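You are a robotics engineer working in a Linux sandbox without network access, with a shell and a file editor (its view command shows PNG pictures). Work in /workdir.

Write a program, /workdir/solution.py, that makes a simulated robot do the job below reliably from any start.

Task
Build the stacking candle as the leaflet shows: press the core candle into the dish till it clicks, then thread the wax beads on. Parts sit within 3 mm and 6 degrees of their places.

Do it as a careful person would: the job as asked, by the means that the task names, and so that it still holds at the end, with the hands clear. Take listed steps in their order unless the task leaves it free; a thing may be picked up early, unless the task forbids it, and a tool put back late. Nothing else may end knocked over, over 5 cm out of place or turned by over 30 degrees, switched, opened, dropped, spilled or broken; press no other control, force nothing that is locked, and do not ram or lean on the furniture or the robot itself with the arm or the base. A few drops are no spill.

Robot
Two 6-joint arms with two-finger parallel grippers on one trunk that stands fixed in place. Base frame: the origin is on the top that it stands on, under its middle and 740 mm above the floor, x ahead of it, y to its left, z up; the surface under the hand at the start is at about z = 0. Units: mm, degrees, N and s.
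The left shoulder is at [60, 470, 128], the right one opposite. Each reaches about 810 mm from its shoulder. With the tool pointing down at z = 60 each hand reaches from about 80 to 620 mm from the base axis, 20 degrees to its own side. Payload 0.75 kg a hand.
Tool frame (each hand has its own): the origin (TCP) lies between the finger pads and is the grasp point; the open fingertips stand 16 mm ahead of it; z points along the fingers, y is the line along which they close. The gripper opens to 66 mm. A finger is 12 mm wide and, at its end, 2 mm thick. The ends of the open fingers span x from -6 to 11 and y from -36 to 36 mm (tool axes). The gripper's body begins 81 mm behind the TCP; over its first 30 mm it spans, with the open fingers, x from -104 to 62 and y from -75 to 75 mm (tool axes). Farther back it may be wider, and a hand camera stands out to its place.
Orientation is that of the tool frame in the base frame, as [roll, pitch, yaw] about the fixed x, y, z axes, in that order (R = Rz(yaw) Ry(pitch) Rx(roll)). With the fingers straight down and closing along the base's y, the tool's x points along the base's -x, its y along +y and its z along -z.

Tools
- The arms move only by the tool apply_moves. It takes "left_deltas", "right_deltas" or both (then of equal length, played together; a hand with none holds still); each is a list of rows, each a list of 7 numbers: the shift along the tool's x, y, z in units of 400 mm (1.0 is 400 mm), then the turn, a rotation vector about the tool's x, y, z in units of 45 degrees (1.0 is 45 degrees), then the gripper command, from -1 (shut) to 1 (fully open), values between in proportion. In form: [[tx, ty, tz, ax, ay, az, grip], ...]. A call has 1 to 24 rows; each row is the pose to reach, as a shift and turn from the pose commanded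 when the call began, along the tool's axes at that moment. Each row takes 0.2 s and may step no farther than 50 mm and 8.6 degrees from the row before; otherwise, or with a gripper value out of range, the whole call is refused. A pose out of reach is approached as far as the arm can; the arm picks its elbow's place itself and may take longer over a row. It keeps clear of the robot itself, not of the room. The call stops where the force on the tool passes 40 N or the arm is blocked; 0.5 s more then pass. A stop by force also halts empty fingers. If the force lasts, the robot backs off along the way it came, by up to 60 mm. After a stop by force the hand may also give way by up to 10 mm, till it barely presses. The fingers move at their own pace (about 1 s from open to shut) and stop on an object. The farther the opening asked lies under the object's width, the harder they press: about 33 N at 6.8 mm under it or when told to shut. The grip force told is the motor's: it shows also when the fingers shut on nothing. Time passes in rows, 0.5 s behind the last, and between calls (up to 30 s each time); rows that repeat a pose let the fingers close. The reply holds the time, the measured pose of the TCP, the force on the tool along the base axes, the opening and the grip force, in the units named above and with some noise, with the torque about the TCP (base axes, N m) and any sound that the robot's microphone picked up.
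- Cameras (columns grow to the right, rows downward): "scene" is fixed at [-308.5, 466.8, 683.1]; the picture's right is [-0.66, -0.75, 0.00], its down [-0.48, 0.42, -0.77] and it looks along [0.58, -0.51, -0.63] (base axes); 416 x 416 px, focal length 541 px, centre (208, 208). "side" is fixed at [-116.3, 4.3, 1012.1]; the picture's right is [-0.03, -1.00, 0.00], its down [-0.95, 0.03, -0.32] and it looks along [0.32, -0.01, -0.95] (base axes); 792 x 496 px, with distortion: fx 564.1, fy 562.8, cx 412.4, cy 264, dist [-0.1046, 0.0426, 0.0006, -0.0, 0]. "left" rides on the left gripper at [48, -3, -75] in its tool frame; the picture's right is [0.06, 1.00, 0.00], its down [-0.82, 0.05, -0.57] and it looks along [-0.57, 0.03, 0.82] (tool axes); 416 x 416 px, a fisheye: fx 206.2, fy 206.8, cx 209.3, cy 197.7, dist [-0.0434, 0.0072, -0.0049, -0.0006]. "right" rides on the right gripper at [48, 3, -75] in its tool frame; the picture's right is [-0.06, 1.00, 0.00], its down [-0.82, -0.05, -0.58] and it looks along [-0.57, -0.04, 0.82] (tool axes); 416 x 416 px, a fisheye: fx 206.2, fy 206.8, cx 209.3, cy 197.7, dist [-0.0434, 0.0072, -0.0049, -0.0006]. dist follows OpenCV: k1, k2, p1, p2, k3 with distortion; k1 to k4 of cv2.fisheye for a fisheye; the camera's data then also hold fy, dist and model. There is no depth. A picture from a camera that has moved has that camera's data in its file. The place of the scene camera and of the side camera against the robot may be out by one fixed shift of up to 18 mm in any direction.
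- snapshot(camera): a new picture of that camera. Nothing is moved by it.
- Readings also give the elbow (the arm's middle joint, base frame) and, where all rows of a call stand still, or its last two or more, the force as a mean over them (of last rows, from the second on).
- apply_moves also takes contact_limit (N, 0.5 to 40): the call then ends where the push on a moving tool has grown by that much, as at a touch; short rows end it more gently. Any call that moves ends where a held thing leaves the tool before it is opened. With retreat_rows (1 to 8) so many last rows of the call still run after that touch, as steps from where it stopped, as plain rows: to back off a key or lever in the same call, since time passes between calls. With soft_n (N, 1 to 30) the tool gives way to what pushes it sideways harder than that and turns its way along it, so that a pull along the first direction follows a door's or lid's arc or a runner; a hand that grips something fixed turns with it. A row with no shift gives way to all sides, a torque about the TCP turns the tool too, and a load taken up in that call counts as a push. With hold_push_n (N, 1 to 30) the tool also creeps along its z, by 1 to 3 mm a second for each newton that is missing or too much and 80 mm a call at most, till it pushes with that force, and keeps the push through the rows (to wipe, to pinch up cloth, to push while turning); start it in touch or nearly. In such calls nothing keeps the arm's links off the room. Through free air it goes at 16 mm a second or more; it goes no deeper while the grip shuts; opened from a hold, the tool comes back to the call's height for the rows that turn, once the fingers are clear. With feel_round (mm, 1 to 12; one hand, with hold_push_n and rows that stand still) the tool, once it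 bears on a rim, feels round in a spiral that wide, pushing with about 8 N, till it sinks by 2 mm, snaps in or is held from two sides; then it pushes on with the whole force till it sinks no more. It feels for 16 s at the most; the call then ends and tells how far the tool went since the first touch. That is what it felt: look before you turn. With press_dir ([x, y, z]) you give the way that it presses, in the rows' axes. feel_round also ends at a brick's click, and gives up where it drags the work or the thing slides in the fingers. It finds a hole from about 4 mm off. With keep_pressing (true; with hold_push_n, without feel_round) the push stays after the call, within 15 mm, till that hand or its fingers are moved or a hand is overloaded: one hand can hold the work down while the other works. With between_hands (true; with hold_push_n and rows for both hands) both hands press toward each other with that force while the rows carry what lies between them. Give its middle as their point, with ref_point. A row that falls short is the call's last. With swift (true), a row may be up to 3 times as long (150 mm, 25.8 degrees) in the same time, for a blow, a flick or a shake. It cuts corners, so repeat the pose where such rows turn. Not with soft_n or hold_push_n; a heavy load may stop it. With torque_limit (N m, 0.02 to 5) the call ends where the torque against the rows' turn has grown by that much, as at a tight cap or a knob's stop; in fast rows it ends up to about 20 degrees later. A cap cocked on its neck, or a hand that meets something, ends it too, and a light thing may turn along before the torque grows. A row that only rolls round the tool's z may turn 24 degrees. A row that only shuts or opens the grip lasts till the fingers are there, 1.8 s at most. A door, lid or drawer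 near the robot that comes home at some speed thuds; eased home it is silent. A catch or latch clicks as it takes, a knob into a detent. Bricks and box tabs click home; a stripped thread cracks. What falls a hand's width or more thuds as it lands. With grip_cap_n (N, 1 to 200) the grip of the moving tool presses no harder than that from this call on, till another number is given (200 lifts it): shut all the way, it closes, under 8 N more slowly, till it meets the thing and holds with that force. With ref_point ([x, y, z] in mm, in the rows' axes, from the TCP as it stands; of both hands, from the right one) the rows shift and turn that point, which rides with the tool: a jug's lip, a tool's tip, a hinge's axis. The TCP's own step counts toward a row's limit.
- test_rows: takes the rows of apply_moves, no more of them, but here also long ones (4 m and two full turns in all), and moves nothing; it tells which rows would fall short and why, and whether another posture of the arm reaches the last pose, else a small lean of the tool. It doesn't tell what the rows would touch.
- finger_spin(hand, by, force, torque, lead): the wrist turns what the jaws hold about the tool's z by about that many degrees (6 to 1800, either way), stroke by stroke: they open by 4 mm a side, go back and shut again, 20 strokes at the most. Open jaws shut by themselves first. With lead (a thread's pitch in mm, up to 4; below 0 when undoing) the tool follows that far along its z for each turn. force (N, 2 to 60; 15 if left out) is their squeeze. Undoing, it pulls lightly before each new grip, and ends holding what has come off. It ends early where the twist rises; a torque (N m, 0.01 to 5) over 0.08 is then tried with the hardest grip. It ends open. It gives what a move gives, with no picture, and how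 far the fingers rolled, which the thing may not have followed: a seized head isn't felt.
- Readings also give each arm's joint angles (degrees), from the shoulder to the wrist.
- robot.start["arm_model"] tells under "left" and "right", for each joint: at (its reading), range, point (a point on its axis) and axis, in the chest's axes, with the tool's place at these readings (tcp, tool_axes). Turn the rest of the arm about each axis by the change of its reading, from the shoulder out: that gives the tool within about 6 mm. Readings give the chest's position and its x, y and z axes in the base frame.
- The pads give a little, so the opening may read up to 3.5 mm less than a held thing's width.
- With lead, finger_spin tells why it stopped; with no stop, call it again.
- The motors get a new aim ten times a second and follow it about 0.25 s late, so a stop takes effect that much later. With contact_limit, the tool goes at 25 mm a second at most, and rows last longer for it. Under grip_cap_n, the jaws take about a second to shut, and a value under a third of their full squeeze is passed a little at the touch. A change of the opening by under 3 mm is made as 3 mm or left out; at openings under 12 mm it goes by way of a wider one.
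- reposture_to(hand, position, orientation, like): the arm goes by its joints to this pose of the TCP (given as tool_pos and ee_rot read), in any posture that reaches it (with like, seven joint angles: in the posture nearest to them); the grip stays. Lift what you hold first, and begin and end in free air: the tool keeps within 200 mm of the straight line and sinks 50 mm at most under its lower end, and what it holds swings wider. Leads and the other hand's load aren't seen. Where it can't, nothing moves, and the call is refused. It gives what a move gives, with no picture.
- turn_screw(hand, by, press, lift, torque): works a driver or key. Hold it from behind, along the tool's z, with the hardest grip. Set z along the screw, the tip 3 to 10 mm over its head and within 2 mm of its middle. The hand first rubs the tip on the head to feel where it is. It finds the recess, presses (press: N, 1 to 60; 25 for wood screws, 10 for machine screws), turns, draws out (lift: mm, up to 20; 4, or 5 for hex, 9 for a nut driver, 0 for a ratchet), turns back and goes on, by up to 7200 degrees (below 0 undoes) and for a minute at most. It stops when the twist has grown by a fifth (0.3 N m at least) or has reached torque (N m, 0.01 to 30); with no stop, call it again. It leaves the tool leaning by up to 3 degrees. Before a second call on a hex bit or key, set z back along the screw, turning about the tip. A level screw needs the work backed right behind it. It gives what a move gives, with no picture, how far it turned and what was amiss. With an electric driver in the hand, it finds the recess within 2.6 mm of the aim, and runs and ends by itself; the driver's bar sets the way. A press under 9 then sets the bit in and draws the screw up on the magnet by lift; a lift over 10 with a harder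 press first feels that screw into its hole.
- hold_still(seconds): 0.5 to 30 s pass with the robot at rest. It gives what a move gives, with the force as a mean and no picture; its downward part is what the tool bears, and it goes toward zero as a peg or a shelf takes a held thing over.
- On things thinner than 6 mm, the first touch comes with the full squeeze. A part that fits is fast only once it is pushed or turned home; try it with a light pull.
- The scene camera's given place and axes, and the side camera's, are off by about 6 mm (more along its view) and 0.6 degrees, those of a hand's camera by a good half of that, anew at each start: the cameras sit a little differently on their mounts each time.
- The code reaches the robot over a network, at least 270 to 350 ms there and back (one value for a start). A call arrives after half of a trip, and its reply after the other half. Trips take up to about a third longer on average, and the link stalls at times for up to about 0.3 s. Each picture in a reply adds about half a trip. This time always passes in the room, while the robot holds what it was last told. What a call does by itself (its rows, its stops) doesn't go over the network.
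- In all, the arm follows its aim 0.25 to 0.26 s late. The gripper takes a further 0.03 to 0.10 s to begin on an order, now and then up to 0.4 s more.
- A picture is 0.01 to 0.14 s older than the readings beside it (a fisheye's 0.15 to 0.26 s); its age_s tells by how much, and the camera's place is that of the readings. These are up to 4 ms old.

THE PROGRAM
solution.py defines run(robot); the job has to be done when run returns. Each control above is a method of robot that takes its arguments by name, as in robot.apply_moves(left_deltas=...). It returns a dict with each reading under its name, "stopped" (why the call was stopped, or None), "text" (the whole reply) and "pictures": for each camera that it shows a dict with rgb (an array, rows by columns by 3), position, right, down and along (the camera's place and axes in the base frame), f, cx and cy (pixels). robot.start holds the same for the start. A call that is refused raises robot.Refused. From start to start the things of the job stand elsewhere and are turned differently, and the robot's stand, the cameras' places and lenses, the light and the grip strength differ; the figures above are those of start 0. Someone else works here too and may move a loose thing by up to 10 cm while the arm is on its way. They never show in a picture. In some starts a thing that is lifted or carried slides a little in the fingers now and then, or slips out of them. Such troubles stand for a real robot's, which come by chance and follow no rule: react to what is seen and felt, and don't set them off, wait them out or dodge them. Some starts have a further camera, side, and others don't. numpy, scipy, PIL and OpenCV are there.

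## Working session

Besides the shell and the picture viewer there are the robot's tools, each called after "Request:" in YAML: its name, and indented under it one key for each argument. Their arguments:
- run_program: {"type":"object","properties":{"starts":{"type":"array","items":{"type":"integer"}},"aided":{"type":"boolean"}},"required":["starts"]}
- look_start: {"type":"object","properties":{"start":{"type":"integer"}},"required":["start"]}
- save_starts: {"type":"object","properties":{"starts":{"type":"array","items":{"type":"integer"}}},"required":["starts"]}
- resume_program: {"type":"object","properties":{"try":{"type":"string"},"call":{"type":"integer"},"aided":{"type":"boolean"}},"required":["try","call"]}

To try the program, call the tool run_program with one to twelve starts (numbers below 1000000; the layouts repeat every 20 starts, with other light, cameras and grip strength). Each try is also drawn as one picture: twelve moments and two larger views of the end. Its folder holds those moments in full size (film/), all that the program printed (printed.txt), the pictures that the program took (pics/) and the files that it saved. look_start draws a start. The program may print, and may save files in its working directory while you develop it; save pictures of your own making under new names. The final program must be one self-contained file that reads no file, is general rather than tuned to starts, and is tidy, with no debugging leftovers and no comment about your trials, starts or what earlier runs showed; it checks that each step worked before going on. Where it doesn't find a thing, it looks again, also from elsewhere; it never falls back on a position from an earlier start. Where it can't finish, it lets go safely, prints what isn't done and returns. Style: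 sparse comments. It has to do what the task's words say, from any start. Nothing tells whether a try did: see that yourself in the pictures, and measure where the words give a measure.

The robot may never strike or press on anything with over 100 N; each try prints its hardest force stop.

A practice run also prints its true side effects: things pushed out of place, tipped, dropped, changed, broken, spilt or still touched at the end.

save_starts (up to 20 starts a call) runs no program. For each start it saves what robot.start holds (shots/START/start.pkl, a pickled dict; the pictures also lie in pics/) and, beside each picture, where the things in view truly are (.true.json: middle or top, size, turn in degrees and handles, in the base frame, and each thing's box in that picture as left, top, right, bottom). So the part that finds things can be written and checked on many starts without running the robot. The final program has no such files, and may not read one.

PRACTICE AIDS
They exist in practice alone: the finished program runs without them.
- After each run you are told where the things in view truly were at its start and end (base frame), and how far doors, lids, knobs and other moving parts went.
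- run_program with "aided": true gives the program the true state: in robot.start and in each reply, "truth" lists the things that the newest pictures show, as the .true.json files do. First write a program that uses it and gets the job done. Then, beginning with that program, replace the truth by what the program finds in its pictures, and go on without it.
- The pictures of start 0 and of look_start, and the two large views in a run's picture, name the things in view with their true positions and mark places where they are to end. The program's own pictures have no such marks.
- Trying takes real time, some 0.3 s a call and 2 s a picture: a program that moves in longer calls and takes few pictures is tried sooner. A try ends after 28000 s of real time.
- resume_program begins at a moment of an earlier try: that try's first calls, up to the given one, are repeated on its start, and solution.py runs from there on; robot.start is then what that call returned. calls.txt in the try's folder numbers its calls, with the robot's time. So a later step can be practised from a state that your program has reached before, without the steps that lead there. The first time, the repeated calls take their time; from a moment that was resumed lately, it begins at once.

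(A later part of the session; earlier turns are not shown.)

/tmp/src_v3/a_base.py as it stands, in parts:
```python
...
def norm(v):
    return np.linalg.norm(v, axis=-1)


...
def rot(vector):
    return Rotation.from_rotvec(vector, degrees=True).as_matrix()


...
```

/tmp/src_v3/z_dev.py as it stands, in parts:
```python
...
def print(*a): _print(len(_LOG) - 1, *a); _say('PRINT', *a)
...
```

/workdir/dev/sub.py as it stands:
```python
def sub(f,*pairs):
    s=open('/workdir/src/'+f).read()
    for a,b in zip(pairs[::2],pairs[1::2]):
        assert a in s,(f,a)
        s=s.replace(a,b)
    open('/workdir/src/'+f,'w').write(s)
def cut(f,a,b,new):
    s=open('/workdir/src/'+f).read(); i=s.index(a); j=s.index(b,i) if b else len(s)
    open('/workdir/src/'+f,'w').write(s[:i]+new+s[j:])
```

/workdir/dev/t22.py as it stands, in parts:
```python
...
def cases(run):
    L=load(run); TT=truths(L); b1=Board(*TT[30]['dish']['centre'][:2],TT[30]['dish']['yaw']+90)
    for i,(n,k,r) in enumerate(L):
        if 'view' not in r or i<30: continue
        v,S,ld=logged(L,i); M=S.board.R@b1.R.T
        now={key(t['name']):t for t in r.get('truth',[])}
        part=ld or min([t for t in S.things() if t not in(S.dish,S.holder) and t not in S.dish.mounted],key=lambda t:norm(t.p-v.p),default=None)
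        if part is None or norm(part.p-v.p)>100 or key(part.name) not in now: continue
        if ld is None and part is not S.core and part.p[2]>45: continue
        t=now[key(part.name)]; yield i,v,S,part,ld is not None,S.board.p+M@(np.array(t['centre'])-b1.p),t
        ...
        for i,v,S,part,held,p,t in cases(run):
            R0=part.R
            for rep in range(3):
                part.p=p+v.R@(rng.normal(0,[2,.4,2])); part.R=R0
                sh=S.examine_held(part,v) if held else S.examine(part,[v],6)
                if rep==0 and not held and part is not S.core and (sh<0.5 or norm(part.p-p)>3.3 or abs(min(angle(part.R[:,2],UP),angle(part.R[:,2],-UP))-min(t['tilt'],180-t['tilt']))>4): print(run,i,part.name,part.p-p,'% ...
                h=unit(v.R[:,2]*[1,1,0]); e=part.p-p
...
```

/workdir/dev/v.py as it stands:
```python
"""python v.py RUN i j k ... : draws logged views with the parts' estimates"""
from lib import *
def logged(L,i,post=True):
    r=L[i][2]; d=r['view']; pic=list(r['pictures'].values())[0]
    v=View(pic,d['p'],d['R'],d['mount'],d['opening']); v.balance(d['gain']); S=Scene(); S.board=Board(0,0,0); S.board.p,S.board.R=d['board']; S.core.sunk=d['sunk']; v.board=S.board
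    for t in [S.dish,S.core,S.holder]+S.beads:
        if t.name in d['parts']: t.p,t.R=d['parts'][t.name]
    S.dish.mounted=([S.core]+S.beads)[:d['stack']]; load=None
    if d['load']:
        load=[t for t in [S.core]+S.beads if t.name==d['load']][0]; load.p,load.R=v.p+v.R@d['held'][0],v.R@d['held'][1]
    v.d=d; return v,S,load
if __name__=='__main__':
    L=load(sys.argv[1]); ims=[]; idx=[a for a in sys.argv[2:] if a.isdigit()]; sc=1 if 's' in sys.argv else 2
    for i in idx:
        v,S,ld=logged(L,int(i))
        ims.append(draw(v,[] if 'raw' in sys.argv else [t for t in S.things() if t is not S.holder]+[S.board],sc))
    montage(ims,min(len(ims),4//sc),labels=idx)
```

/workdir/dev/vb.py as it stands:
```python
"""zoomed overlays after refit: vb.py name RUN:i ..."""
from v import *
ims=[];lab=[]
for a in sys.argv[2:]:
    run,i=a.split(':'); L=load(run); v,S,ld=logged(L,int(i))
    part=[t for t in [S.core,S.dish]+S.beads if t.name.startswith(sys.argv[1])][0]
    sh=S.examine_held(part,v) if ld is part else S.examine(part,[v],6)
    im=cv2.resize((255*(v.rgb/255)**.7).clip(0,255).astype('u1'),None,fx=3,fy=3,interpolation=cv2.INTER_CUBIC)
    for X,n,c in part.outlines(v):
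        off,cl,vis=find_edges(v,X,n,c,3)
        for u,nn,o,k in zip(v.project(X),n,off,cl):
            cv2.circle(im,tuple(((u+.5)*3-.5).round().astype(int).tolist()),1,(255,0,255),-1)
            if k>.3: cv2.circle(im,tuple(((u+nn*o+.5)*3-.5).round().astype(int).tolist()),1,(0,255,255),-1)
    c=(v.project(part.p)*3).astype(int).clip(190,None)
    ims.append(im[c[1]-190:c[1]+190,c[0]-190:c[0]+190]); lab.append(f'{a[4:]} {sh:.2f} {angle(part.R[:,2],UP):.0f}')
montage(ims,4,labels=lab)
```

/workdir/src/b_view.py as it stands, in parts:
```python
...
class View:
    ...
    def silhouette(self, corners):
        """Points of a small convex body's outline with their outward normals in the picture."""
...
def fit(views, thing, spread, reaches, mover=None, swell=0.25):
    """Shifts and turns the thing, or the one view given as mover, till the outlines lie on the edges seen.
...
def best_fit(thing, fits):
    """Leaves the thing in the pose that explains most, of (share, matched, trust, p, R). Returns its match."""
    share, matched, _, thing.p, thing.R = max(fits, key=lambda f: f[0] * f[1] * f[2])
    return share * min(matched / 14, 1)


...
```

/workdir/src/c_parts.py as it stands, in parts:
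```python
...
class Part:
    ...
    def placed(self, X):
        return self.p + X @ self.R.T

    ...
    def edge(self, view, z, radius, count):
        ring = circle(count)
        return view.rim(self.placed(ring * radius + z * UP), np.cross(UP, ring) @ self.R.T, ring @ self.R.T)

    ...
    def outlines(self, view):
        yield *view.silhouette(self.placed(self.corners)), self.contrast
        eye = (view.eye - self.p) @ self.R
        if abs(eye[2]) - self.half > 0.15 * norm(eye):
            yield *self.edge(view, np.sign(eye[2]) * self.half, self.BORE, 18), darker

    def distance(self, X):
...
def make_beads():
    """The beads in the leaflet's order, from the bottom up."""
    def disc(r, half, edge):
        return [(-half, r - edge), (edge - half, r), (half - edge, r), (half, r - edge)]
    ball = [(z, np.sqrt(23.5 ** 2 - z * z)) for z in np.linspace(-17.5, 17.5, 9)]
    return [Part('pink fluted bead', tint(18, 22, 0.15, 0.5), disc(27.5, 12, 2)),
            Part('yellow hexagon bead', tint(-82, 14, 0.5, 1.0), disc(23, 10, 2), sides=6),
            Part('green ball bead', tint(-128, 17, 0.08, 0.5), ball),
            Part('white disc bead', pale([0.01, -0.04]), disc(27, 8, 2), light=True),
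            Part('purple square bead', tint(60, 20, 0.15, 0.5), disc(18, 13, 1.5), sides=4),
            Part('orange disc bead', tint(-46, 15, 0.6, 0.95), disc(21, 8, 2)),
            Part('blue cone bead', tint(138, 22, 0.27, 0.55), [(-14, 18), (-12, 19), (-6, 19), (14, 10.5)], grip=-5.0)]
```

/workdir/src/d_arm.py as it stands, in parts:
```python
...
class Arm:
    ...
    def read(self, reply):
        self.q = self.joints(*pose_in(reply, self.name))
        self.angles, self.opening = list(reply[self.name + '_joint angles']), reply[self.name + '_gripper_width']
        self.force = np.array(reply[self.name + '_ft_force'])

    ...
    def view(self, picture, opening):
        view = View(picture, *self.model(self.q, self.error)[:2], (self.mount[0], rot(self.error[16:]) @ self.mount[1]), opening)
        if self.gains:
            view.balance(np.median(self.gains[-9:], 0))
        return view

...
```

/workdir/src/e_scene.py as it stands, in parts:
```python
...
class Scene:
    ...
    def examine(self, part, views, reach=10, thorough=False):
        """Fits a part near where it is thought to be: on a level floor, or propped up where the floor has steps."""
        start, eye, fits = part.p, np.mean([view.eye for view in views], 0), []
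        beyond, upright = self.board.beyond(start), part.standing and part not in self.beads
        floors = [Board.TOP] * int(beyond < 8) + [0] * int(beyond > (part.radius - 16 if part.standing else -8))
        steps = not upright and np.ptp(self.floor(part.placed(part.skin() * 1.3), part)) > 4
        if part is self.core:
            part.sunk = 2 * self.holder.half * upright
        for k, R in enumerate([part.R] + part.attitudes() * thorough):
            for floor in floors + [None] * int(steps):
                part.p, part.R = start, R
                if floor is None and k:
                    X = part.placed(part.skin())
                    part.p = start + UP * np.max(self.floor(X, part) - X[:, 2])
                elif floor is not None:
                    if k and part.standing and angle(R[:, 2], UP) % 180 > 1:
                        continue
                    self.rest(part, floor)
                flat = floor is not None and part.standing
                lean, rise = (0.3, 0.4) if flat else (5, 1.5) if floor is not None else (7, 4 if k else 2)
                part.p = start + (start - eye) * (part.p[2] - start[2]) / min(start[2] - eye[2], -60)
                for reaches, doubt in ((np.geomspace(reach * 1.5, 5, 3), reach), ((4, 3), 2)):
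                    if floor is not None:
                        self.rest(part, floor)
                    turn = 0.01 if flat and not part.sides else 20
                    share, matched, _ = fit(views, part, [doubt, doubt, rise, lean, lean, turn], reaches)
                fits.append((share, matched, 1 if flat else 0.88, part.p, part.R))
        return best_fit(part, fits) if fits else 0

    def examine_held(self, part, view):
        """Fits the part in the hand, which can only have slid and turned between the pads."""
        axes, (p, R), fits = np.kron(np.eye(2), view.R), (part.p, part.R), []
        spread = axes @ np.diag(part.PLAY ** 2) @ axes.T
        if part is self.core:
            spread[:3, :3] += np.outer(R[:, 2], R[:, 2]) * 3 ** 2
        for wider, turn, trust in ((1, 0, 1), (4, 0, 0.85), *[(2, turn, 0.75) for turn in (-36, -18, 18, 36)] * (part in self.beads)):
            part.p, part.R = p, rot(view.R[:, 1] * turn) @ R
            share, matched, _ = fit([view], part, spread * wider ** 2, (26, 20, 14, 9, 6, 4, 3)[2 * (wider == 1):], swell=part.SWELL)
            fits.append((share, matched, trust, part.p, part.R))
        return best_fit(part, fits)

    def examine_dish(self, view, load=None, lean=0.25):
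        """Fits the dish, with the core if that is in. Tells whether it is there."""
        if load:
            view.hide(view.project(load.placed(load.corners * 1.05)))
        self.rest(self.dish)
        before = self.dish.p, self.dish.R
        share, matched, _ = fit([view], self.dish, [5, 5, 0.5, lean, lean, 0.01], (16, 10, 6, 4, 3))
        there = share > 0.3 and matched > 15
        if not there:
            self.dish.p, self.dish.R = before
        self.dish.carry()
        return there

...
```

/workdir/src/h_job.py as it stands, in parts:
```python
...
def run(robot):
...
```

```bash
cd /workdir/dev; python - <<'EOF'
from sub import *
sub('e_scene.py',"""                fits.append((share, matched, 1 if flat else 0.88, part.p, part.R))
""","""                propped = floor is None and (part is self.core or abs(part.R[2, 2]) < 0.982)
                fits.append((share, matched, 1 if flat else 0.85 * (floor is not None or propped), part.p, part.R))
""")
s=open('t22.py').read()
s=s.replace("if ld is None and part is not S.core and part.p[2]>45: continue","if ld is None and part.p[2]>(45 if part is not S.core else 120): continue\n        if ld is None and part is S.core and norm((part.p-S.holder.p)[:2])>10: continue")
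s=s.replace("if rep==0 and not held and part is not S.core and (sh<0.5 or norm(part.p-p)>3.3 or","if (rep==0 or held) and (sh<0.45 or norm(part.p-p)>6 or").replace("print(run,i,part.name,","print(run,i,held,part.name,")
open('t22.py','w').write(s)
EOF
python t22.py 018_start{102,104,106,107,108,109,110,111,112} 2>&1 | tail -70
```

```text
018_start106 323 True purple square bead [-0.37  3.31  4.  ] 0.94 10 4 beyond -139
018_start106 359 True orange disc bead [-0.09  0.51 -0.67] 0.67 7 1 beyond -136
018_start106 359 True orange disc bead [ 0.63  0.65 -0.95] 0.68 6 1 beyond -136
018_start106 359 True orange disc bead [ 0.5   0.44 -1.01] 0.68 7 1 beyond -136
018_start106 363 True orange disc bead [ 0.47  0.79 -0.68] 0.72 1 5 beyond -138
018_start106 363 True orange disc bead [ 0.48  0.81 -0.68] 0.71 1 5 beyond -138
018_start107 162 True green ball bead [-2.51 -0.34  0.36] 0.60 8 179 beyond 70
018_start107 162 True green ball bead [-2.15 -0.34  0.6 ] 0.61 9 179 beyond 70
018_start107 162 True green ball bead [-1.68 -0.2   0.86] 0.60 9 179 beyond 70
018_start107 165 True green ball bead [ 2.62 -0.12 -0.19] 0.61 13 176 beyond -139
018_start107 165 True green ball bead [ 2.6  -0.06 -0.24] 0.61 13 176 beyond -139
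018_start108 158 True green ball bead [ 1.39  0.46 -0.07] 0.72 4 0 beyond -120
018_start108 250 True orange disc bead [ 1.62  0.73 -1.11] 0.68 5 0 beyond -53
018_start108 250 True orange disc bead [ 1.46  0.68 -0.93] 0.66 5 0 beyond -53
018_start108 253 True orange disc bead [ 0.84 -0.04 -0.22] 0.72 5 1 beyond -138
018_start108 253 True orange disc bead [ 0.78 -0.09 -0.2 ] 0.71 5 1 beyond -138
018_start108 253 True orange disc bead [ 1.09 -0.2  -0.37] 0.71 5 1 beyond -138
018_start108 261 True orange disc bead [ 0.64  0.56 -1.07] 0.72 0 5 beyond -139
018_start108 261 True orange disc bead [ 0.52  0.6  -1.03] 0.72 0 5 beyond -139
018_start108 261 True orange disc bead [ 0.46  0.5  -1.03] 0.70 0 5 beyond -139
018_start109 267 True orange disc bead [-1.3   3.72 -2.79] 0.65 6 1 beyond -114
018_start109 267 True orange disc bead [-1.29  3.7  -2.79] 0.65 6 1 beyond -114
018_start109 267 True orange disc bead [-1.28  3.71 -2.82] 0.65 6 1 beyond -114
018_start109 271 True orange disc bead [-0.37  0.83 -0.99] 0.74 1 5 beyond -138
018_start109 271 True orange disc bead [ 0.03  0.52 -1.18] 0.73 1 5 beyond -138
018_start109 271 True orange disc bead [-0.18  0.69 -1.08] 0.74 1 5 beyond -138
018_start109 275 True orange disc bead [-0.13  0.12 -1.45] 0.73 0 5 beyond -139
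018_start109 275 True orange disc bead [-0.28  0.21 -1.4 ] 0.73 0 5 beyond -139
018_start109 275 True orange disc bead [ 0.1   0.02 -1.54] 0.73 0 5 beyond -139
018_start110 296 True orange disc bead [1.16 1.58 1.79] 0.73 44 39 beyond -70
018_start110 296 True orange disc bead [1.19 1.58 1.78] 0.72 44 39 beyond -70
018_start110 296 True orange disc bead [1.18 1.61 1.85] 0.73 44 39 beyond -70
018_start110 299 True orange disc bead [-0.51 -0.14  0.67] 0.64 13 4 beyond -139
018_start110 299 True orange disc bead [-0.53 -0.11  0.76] 0.64 13 4 beyond -139
018_start110 303 True orange disc bead [1.81 1.94 1.54] 0.79 43 39 beyond -39
018_start110 305 True orange disc bead [-1.01  2.04  2.43] 0.89 43 38 beyond -102
018_start110 305 True orange disc bead [-1.03  2.06  2.46] 0.90 43 38 beyond -102
018_start110 305 True orange disc bead [-1.02  1.97  2.46] 0.89 43 38 beyond -102
018_start110 308 True orange disc bead [1.09 1.74 1.39] 0.74 44 39 beyond -70
018_start110 308 True orange disc bead [1.   1.81 1.51] 0.69 44 39 beyond -70
018_start110 308 True orange disc bead [0.93 1.72 1.29] 0.69 44 39 beyond -70
018_start110 314 True orange disc bead [1.38 0.83 1.85] 0.82 42 38 beyond -36
018_start110 314 True orange disc bead [1.37 0.71 1.67] 0.81 42 38 beyond -36
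018_start110 314 True orange disc bead [1.33 0.81 1.86] 0.82 42 38 beyond -36
018_start111 114 False yellow hexagon bead [-3.08 -0.22 -3.2 ] 0.33 13 25 beyond 7
018_start111 251 True orange disc bead [ 0.72  0.34 -1.24] 0.69 6 0 beyond -138
018_start111 251 True orange disc bead [ 0.71  0.31 -1.24] 0.68 6 0 beyond -138
018_start111 251 True orange disc bead [ 0.66  0.39 -1.3 ] 0.70 7 0 beyond -138
018_start111 255 True orange disc bead [ 0.21  0.78 -0.92] 0.72 1 5 beyond -138
018_start111 255 True orange disc bead [ 0.34  0.71 -0.99] 0.71 1 5 beyond -138
018_start112 180 False green ball bead [ 0.59 -0.57  0.1 ] 0.43 0 0 beyond -32
018_start112 187 True green ball bead [-5.09  0.46 -3.71] 0.64 14 0 beyond -32
018_start112 187 True green ball bead [-4.27  0.18 -3.46] 0.71 16 0 beyond -32
018_start112 187 True green ball bead [-4.53  0.19 -3.59] 0.71 16 0 beyond -32
core    0 78 mean [-1.02 -0.04  0.81  0.24  0.91] sd [1.19 1.84 0.12 0.16 0.04] minshare 0.81 max 5.2
core    1 159 mean [0.55 0.33 1.74 0.19 0.91] sd [1.34 0.94 1.21 0.61 0.05] minshare 0.71 max 5.7
pink    0 96 mean [0.88 0.57 0.15 0.24 0.84] sd [1.56 1.14 0.71 0.38 0.07] minshare 0.63 max 6.2
pink    1 90 mean [-0.18 -0.2   0.49  0.07  0.79] sd [1.3  1.09 0.96 0.56 0.05] minshare 0.70 max 6.2
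yellow  0 84 mean [0.06 0.33 0.07 0.   0.82] sd [1.55 0.98 0.44 1.44 0.12] minshare 0.33 max 4.4
yellow  1 90 mean [-0.23  0.41  0.11  0.16  0.78] sd [1.18 0.8  0.45 1.04 0.09] minshare 0.59 max 3.8
green   0 93 mean [ 1.31  0.13 -0.57  0.16  0.65] sd [1.47 0.79 0.27 1.28 0.13] minshare 0.42 max 3.6
green   1 105 mean [ 2.48 -0.64 -0.3   1.31  0.68] sd [1.22 0.99 0.84 4.36 0.06] minshare 0.52 max 6.3
white   0 90 mean [-0.28  0.72  0.28 -0.02  0.82] sd [1.19 1.31 0.37 0.34 0.03] minshare 0.77 max 3.6
white   1 87 mean [-0.83  0.32  0.39  0.12  0.8 ] sd [0.73 0.96 0.54 0.34 0.04] minshare 0.72 max 3.4
purple  0 120 mean [ 0.19  0.22 -0.08 -1.33  0.87] sd [1.12 1.07 0.98 6.14 0.14] minshare 0.26 max 7.0
purple  1 96 mean [ 1.11 -0.1   0.63 -0.33  0.85] sd [1.98 1.15 1.5  3.53 0.08] minshare 0.57 max 10.8
orange  0 105 mean [ 0.11 -0.08 -0.1   0.03  0.79] sd [1.18 1.83 0.21 0.02 0.09] minshare 0.52 max 3.9
orange  1 114 mean [0.27 0.33 0.08 0.88 0.72] sd [1.08 0.93 1.2  3.73 0.08] minshare 0.57 max 4.8
blue    0 78 mean [ 0.62  0.63 -0.02  0.48  0.84] sd [1.55 1.11 0.51 0.92 0.07] minshare 0.61 max 4.0
blue    1 84 mean [ 0.24 -0.15  0.41 -0.54  0.8 ] sd [0.71 0.86 0.46 1.28 0.06] minshare 0.65 max 3.1
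```

```bash
cd /workdir/dev; python - <<'EOF'
from sub import *
cut('e_scene.py',"        for wider, turn, trust in (","    def examine_dish(",'''        tries = [(1, 0, 1), (4, 0, 0.85)] + [(2, turn, 0.8) for turn in (-36, -18, 18, 36) if part in self.beads]
        for wider, turn, trust in tries:
            if turn and fits[0][0] > 0.56 and part.sides + part.fallen == 0:
                break
            part.p, part.R = p, rot(view.R[:, 1] * turn) @ R
            reaches = (14, 9, 6, 4, 3) if wider == 1 else (26, 20, 14, 9, 6, 4, 3)
            share, matched, _ = fit([view], part, spread * wider ** 2, reaches, swell=part.SWELL)
            fits.append((share, matched, trust, part.p, part.R))
        return best_fit(part, fits)

''')
EOF
python t22.py 018_start{102,104,106,107,108,109,110,111,112} 2>&1 | grep -v "True orange" | tail -50; python vb.py yellow 018_start111:{109,111,114} ; cp /tmp/m.png /tmp/m1.png; python vb.py orange 018_start111:{251,255} 018_start108:253 018_start109:267;  cp /tmp/m.png /tmp/m2.png; python vb.py green 018_start112:{180,187} 018_start107:{162,165}; cat > cat.py <<'EOF'
import sys
from PIL import Image
I=[Image.open(f) for f in sys.argv[1:]]; c=Image.new('RGB',(max(i.width for i in I),sum(i.height for i in I))); y=0
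for i in I: c.paste(i,(0,y)); y+=i.height
c.save('/tmp/m.png')
EOF
python cat.py /tmp/m1.png /tmp/m2.png /tmp/m.png
```

```text
018_start102 72 False pink fluted bead [ 5.78 -0.21 -1.95] 0.88 24 23 beyond 7
018_start102 79 True pink fluted bead [ 5.25 -0.93 -3.06] 0.86 24 23 beyond 8
018_start102 79 True pink fluted bead [ 5.24 -1.07 -3.17] 0.85 23 23 beyond 8
018_start102 79 True pink fluted bead [ 5.21 -1.06 -3.14] 0.85 23 23 beyond 8
018_start102 150 True green ball bead [ 2.65 -0.94 -0.13] 0.74 11 4 beyond -136
018_start106 143 True green ball bead [-1.61  0.51  0.68] 0.59 14 0 beyond 22
018_start106 143 True green ball bead [-2.73  0.58 -0.2 ] 0.58 12 0 beyond 22
018_start106 143 True green ball bead [-1.59  0.67  0.7 ] 0.60 14 0 beyond 22
018_start106 253 False purple square bead [-0.15  0.13 -6.96] 0.45 0 36 beyond 15
018_start106 286 False purple square bead [-0.77  0.15  1.41] 0.49 16 36 beyond 15
018_start106 289 False purple square bead [-0.26  0.81  1.37] 0.50 16 36 beyond 15
018_start106 293 True purple square bead [ 3.49 -6.64 -0.75] 0.57 41 34 beyond 14
018_start106 313 True purple square bead [-0.53  7.56  4.34] 0.90 3 19 beyond -137
018_start106 320 True purple square bead [0.31 5.69 3.77] 0.92 6 19 beyond -136
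018_start106 320 True purple square bead [-0.53  5.52  9.25] 0.94 16 19 beyond -136
018_start106 323 True purple square bead [-0.67  4.03  4.23] 0.90 10 4 beyond -139
018_start106 323 True purple square bead [-0.66  2.75  8.53] 0.93 27 4 beyond -139
018_start106 323 True purple square bead [-0.37  3.31  4.  ] 0.94 10 4 beyond -139
018_start107 162 True green ball bead [-2.51 -0.34  0.36] 0.60 8 179 beyond 70
018_start107 162 True green ball bead [-2.15 -0.34  0.6 ] 0.61 9 179 beyond 70
018_start107 162 True green ball bead [-1.68 -0.2   0.86] 0.60 9 179 beyond 70
018_start107 165 True green ball bead [ 2.62 -0.12 -0.19] 0.61 13 176 beyond -139
018_start107 165 True green ball bead [ 2.6  -0.06 -0.24] 0.61 13 176 beyond -139
018_start108 158 True green ball bead [ 1.39  0.46 -0.07] 0.72 4 0 beyond -120
018_start111 114 False yellow hexagon bead [-3.08 -0.22 -3.2 ] 0.33 13 25 beyond 7
018_start112 180 False green ball bead [ 0.59 -0.57  0.1 ] 0.43 0 0 beyond -32
018_start112 187 True green ball bead [-5.09  0.46 -3.71] 0.64 14 0 beyond -32
018_start112 187 True green ball bead [-4.27  0.18 -3.46] 0.71 16 0 beyond -32
018_start112 187 True green ball bead [-4.53  0.19 -3.59] 0.71 16 0 beyond -32
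core    0 78 mean [-1.02 -0.04  0.81  0.24  0.91] sd [1.19 1.84 0.12 0.16 0.04] minshare 0.81 max 5.2
core    1 159 mean [0.55 0.33 1.74 0.19 0.91] sd [1.34 0.94 1.21 0.61 0.05] minshare 0.71 max 5.7
pink    0 96 mean [0.88 0.57 0.15 0.24 0.84] sd [1.56 1.14 0.71 0.38 0.07] minshare 0.63 max 6.2
pink    1 90 mean [-0.18 -0.2   0.49  0.07  0.79] sd [1.3  1.09 0.96 0.56 0.05] minshare 0.70 max 6.2
yellow  0 84 mean [0.06 0.33 0.07 0.   0.82] sd [1.55 0.98 0.44 1.44 0.12] minshare 0.33 max 4.4
yellow  1 90 mean [-0.23  0.41  0.11  0.16  0.78] sd [1.18 0.8  0.45 1.04 0.09] minshare 0.59 max 3.8
green   0 93 mean [ 1.31  0.13 -0.57  0.16  0.65] sd [1.47 0.79 0.27 1.28 0.13] minshare 0.42 max 3.6
green   1 105 mean [ 2.48 -0.65 -0.26  0.9   0.67] sd [1.21 0.99 0.86 4.24 0.06] minshare 0.52 max 6.3
white   0 90 mean [-0.28  0.72  0.28 -0.02  0.82] sd [1.19 1.31 0.37 0.34 0.03] minshare 0.77 max 3.6
white   1 87 mean [-0.83  0.32  0.39  0.12  0.8 ] sd [0.73 0.96 0.54 0.34 0.04] minshare 0.72 max 3.4
purple  0 120 mean [ 0.19  0.22 -0.08 -1.33  0.87] sd [1.12 1.07 0.98 6.14 0.14] minshare 0.26 max 7.0
purple  1 96 mean [ 1.11 -0.1   0.63 -0.33  0.85] sd [1.98 1.15 1.5  3.53 0.08] minshare 0.57 max 10.8
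orange  0 105 mean [ 0.11 -0.08 -0.1   0.03  0.79] sd [1.18 1.83 0.21 0.02 0.09] minshare 0.52 max 3.9
orange  1 114 mean [0.27 0.33 0.08 0.88 0.72] sd [1.08 0.93 1.2  3.73 0.08] minshare 0.57 max 4.8
blue    0 78 mean [ 0.62  0.63 -0.02  0.48  0.84] sd [1.55 1.11 0.51 0.92 0.07] minshare 0.61 max 4.0
blue    1 84 mean [ 0.24 -0.15  0.41 -0.54  0.8 ] sd [0.71 0.86 0.46 1.28 0.06] minshare 0.65 max 3.1
```

View /tmp/m.png

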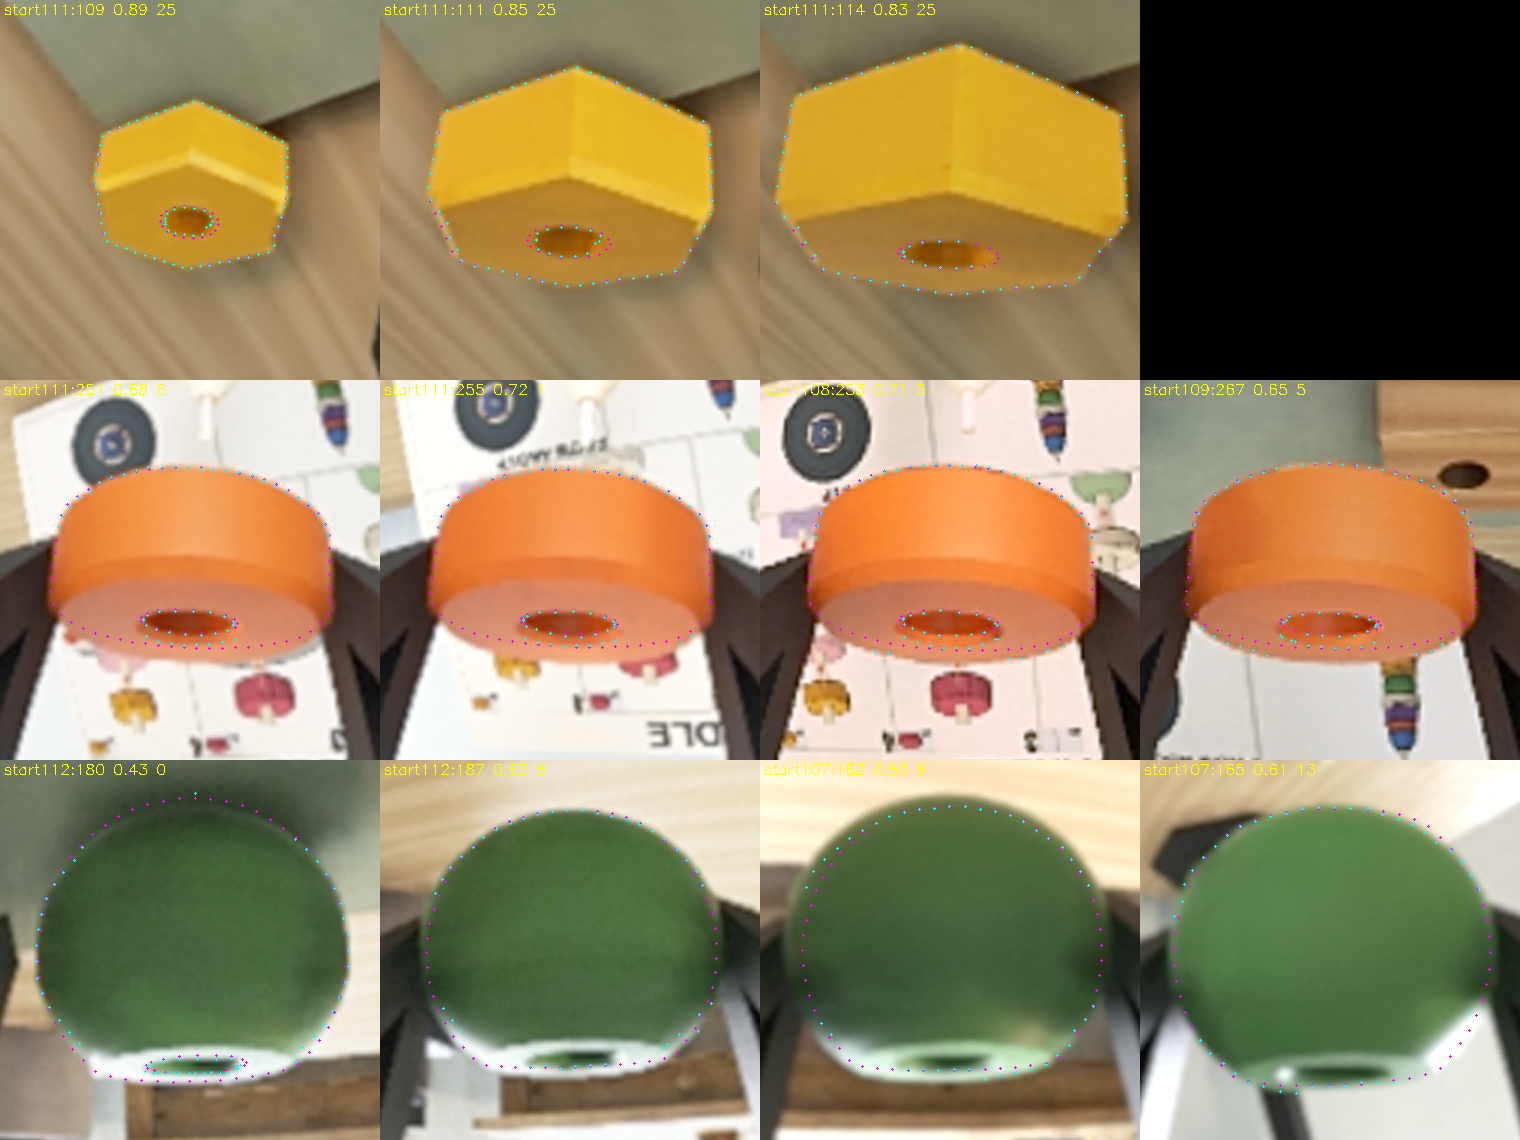

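```bash
cd /workdir/dev; cp ../src/c_parts.py /tmp/c_keep.py; python - <<'EOF'
from sub import *
sub('c_parts.py',"""        yield *view.silhouette(self.placed(self.corners)), self.contrast
        eye = (view.eye - self.p) @ self.R
        if abs(eye[2]) - self.half > 0.15 * norm(eye):
            yield *self.edge(view, np.sign(eye[2]) * self.half, self.BORE, 18), darker
""","""        X, normal = view.silhouette(self.placed(self.corners))
        eye = (view.eye - self.p) @ self.R
        face, slant = np.sign(eye[2]) * self.half, (abs(eye[2]) - self.half) / norm(eye)
        glaring = (np.abs((X - self.p) @ self.R[:, 2] - face) < 0.5) & (0 < slant < 0.5)
        for some, contrast in ((~glaring, self.contrast), (glaring, any_step)):
            if some.any():
                yield X[some], normal[some], contrast
        if slant > 0.07:
            yield *self.edge(view, face, self.BORE, 18), darker
""")
s=open('t22.py').read()
s=s.replace("            R0=part.R\n","            R0=part.R\n            if run.endswith('106') and part.name.startswith('purple') or run.endswith('110') and 280<i<316: continue\n")
open('t22.py','w').write(s)
EOF
python t22.py 018_start{102,104,106,107,108,109,110,111,112} 2>&1 | grep -v "^core" |grep -v "True orange" | tail -50
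```

```text
018_start102 72 False pink fluted bead [ 5.85 -0.31 -2.03] 0.88 24 23 beyond 7
018_start102 75 False pink fluted bead [ 5.86 -0.2  -2.14] 0.82 24 23 beyond 7
018_start102 79 True pink fluted bead [ 5.3  -0.75 -2.89] 0.83 23 23 beyond 8
018_start102 79 True pink fluted bead [ 5.29 -0.81 -2.93] 0.84 23 23 beyond 8
018_start102 79 True pink fluted bead [ 5.28 -0.8  -2.92] 0.84 23 23 beyond 8
018_start102 150 True green ball bead [ 2.68 -0.93  0.05] 0.76 10 4 beyond -136
018_start102 156 True green ball bead [ 2.24 -0.98  0.19] 0.79 10 3 beyond -135
018_start108 162 True green ball bead [0.59 1.22 0.11] 0.75 14 3 beyond -138
018_start109 292 False blue cone bead [ 2.43  1.63 -0.92] 0.86 26 21 beyond 17
018_start110 222 True purple square bead [-0.7   5.75  1.55] 0.87 0 1 beyond -138
018_start112 187 True green ball bead [-5.32  0.79 -3.63] 0.68 8 0 beyond -32
pink    0 96 mean [0.88 0.57 0.16 0.22 0.84] sd [1.6  1.14 0.75 0.37 0.08] minshare 0.63 max 6.4
pink    1 90 mean [-0.18 -0.2   0.51  0.06  0.79] sd [1.27 1.12 0.94 0.56 0.03] minshare 0.74 max 6.1
yellow  0 84 mean [ 0.08  0.36  0.16 -0.04  0.85] sd [1.54 1.   0.22 0.31 0.07] minshare 0.62 max 3.8
yellow  1 90 mean [-0.15  0.44  0.18  0.04  0.88] sd [1.16 0.87 0.47 0.59 0.04] minshare 0.72 max 3.9
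green   0 93 mean [ 1.32  0.12 -0.59  0.03  0.69] sd [1.44 0.79 0.25 0.01 0.1 ] minshare 0.54 max 3.6
green   1 105 mean [ 2.67 -0.56 -0.3  -0.28  0.69] sd [0.9  0.94 0.63 2.06 0.04] minshare 0.56 max 6.5
white   0 90 mean [-0.28  0.72  0.28 -0.03  0.82] sd [1.19 1.31 0.36 0.34 0.03] minshare 0.77 max 3.6
white   1 87 mean [-0.85  0.33  0.4   0.13  0.79] sd [0.72 0.95 0.55 0.33 0.03] minshare 0.71 max 3.4
purple  0 63 mean [0.36 0.65 0.06 0.62 0.89] sd [1.23 1.23 0.4  0.7  0.05] minshare 0.77 max 3.1
purple  1 69 mean [ 0.65 -0.15  0.32 -0.24  0.89] sd [1.75 1.29 0.52 0.93 0.02] minshare 0.83 max 6.0
orange  0 105 mean [ 0.11 -0.09 -0.06  0.03  0.81] sd [1.19 1.82 0.16 0.02 0.07] minshare 0.65 max 3.8
orange  1 81 mean [0.17 0.44 0.11 0.1  0.85] sd [0.87 0.87 0.71 1.32 0.05] minshare 0.62 max 4.2
blue    0 78 mean [ 0.69  0.64 -0.    0.2   0.85] sd [1.58 1.11 0.51 0.81 0.05] minshare 0.72 max 4.8
blue    1 84 mean [ 0.32 -0.15  0.41 -0.52  0.82] sd [0.7  0.89 0.43 1.12 0.05] minshare 0.69 max 3.0
```

```bash
cd /workdir/dev; grep -h -B0 -A0 "grip 0" /workdir/runs/018_start10[2489]/trace.txt | awk '{printf "%s ", $4} NR%8==0 {print ""}'; sed -i 's/np.sqrt(23.5 \*\* 2 - z \* z)/np.sqrt(23 ** 2 - z * z)/' ../src/c_parts.py; python t22.py 018_start{102,104,106,107,108,109,110,111,112} 2>&1 | grep green
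```

```text
10.40  54.50  44.70  45.50  
52.80  34.80  40.30  36.80  
10.40  54.60  45.00  45.80  
52.80  34.80  40.80  36.70  
10.80  54.20  45.00  45.80  
52.20  35.00  40.80  36.80  
10.40  54.80  44.90  45.50  
52.20  35.10  40.90  36.50 018_start102 150 True green ball bead [ 1.44 -1.4   0.37] 0.73 10 4 beyond -136
018_start107 169 True green ball bead [3.38 0.48 0.19] 0.63 16 177 beyond -139
018_start108 162 True green ball bead [ 0.59 -0.27  0.41] 0.77 14 3 beyond -138
018_start112 187 True green ball bead [-3.95  0.38 -3.18] 0.63 9 0 beyond -32
018_start112 195 True green ball bead [-0.81  1.38  0.45] 0.74 9 2 beyond -138
green   0 93 mean [ 0.56  0.14 -0.37  0.03  0.68] sd [1.45 0.74 0.24 0.01 0.09] minshare 0.55 max 3.0
green   1 105 mean [ 1.29 -0.48  0.05 -0.05  0.68] sd [0.93 0.91 0.56 2.34 0.04] minshare 0.57 max 5.1
```

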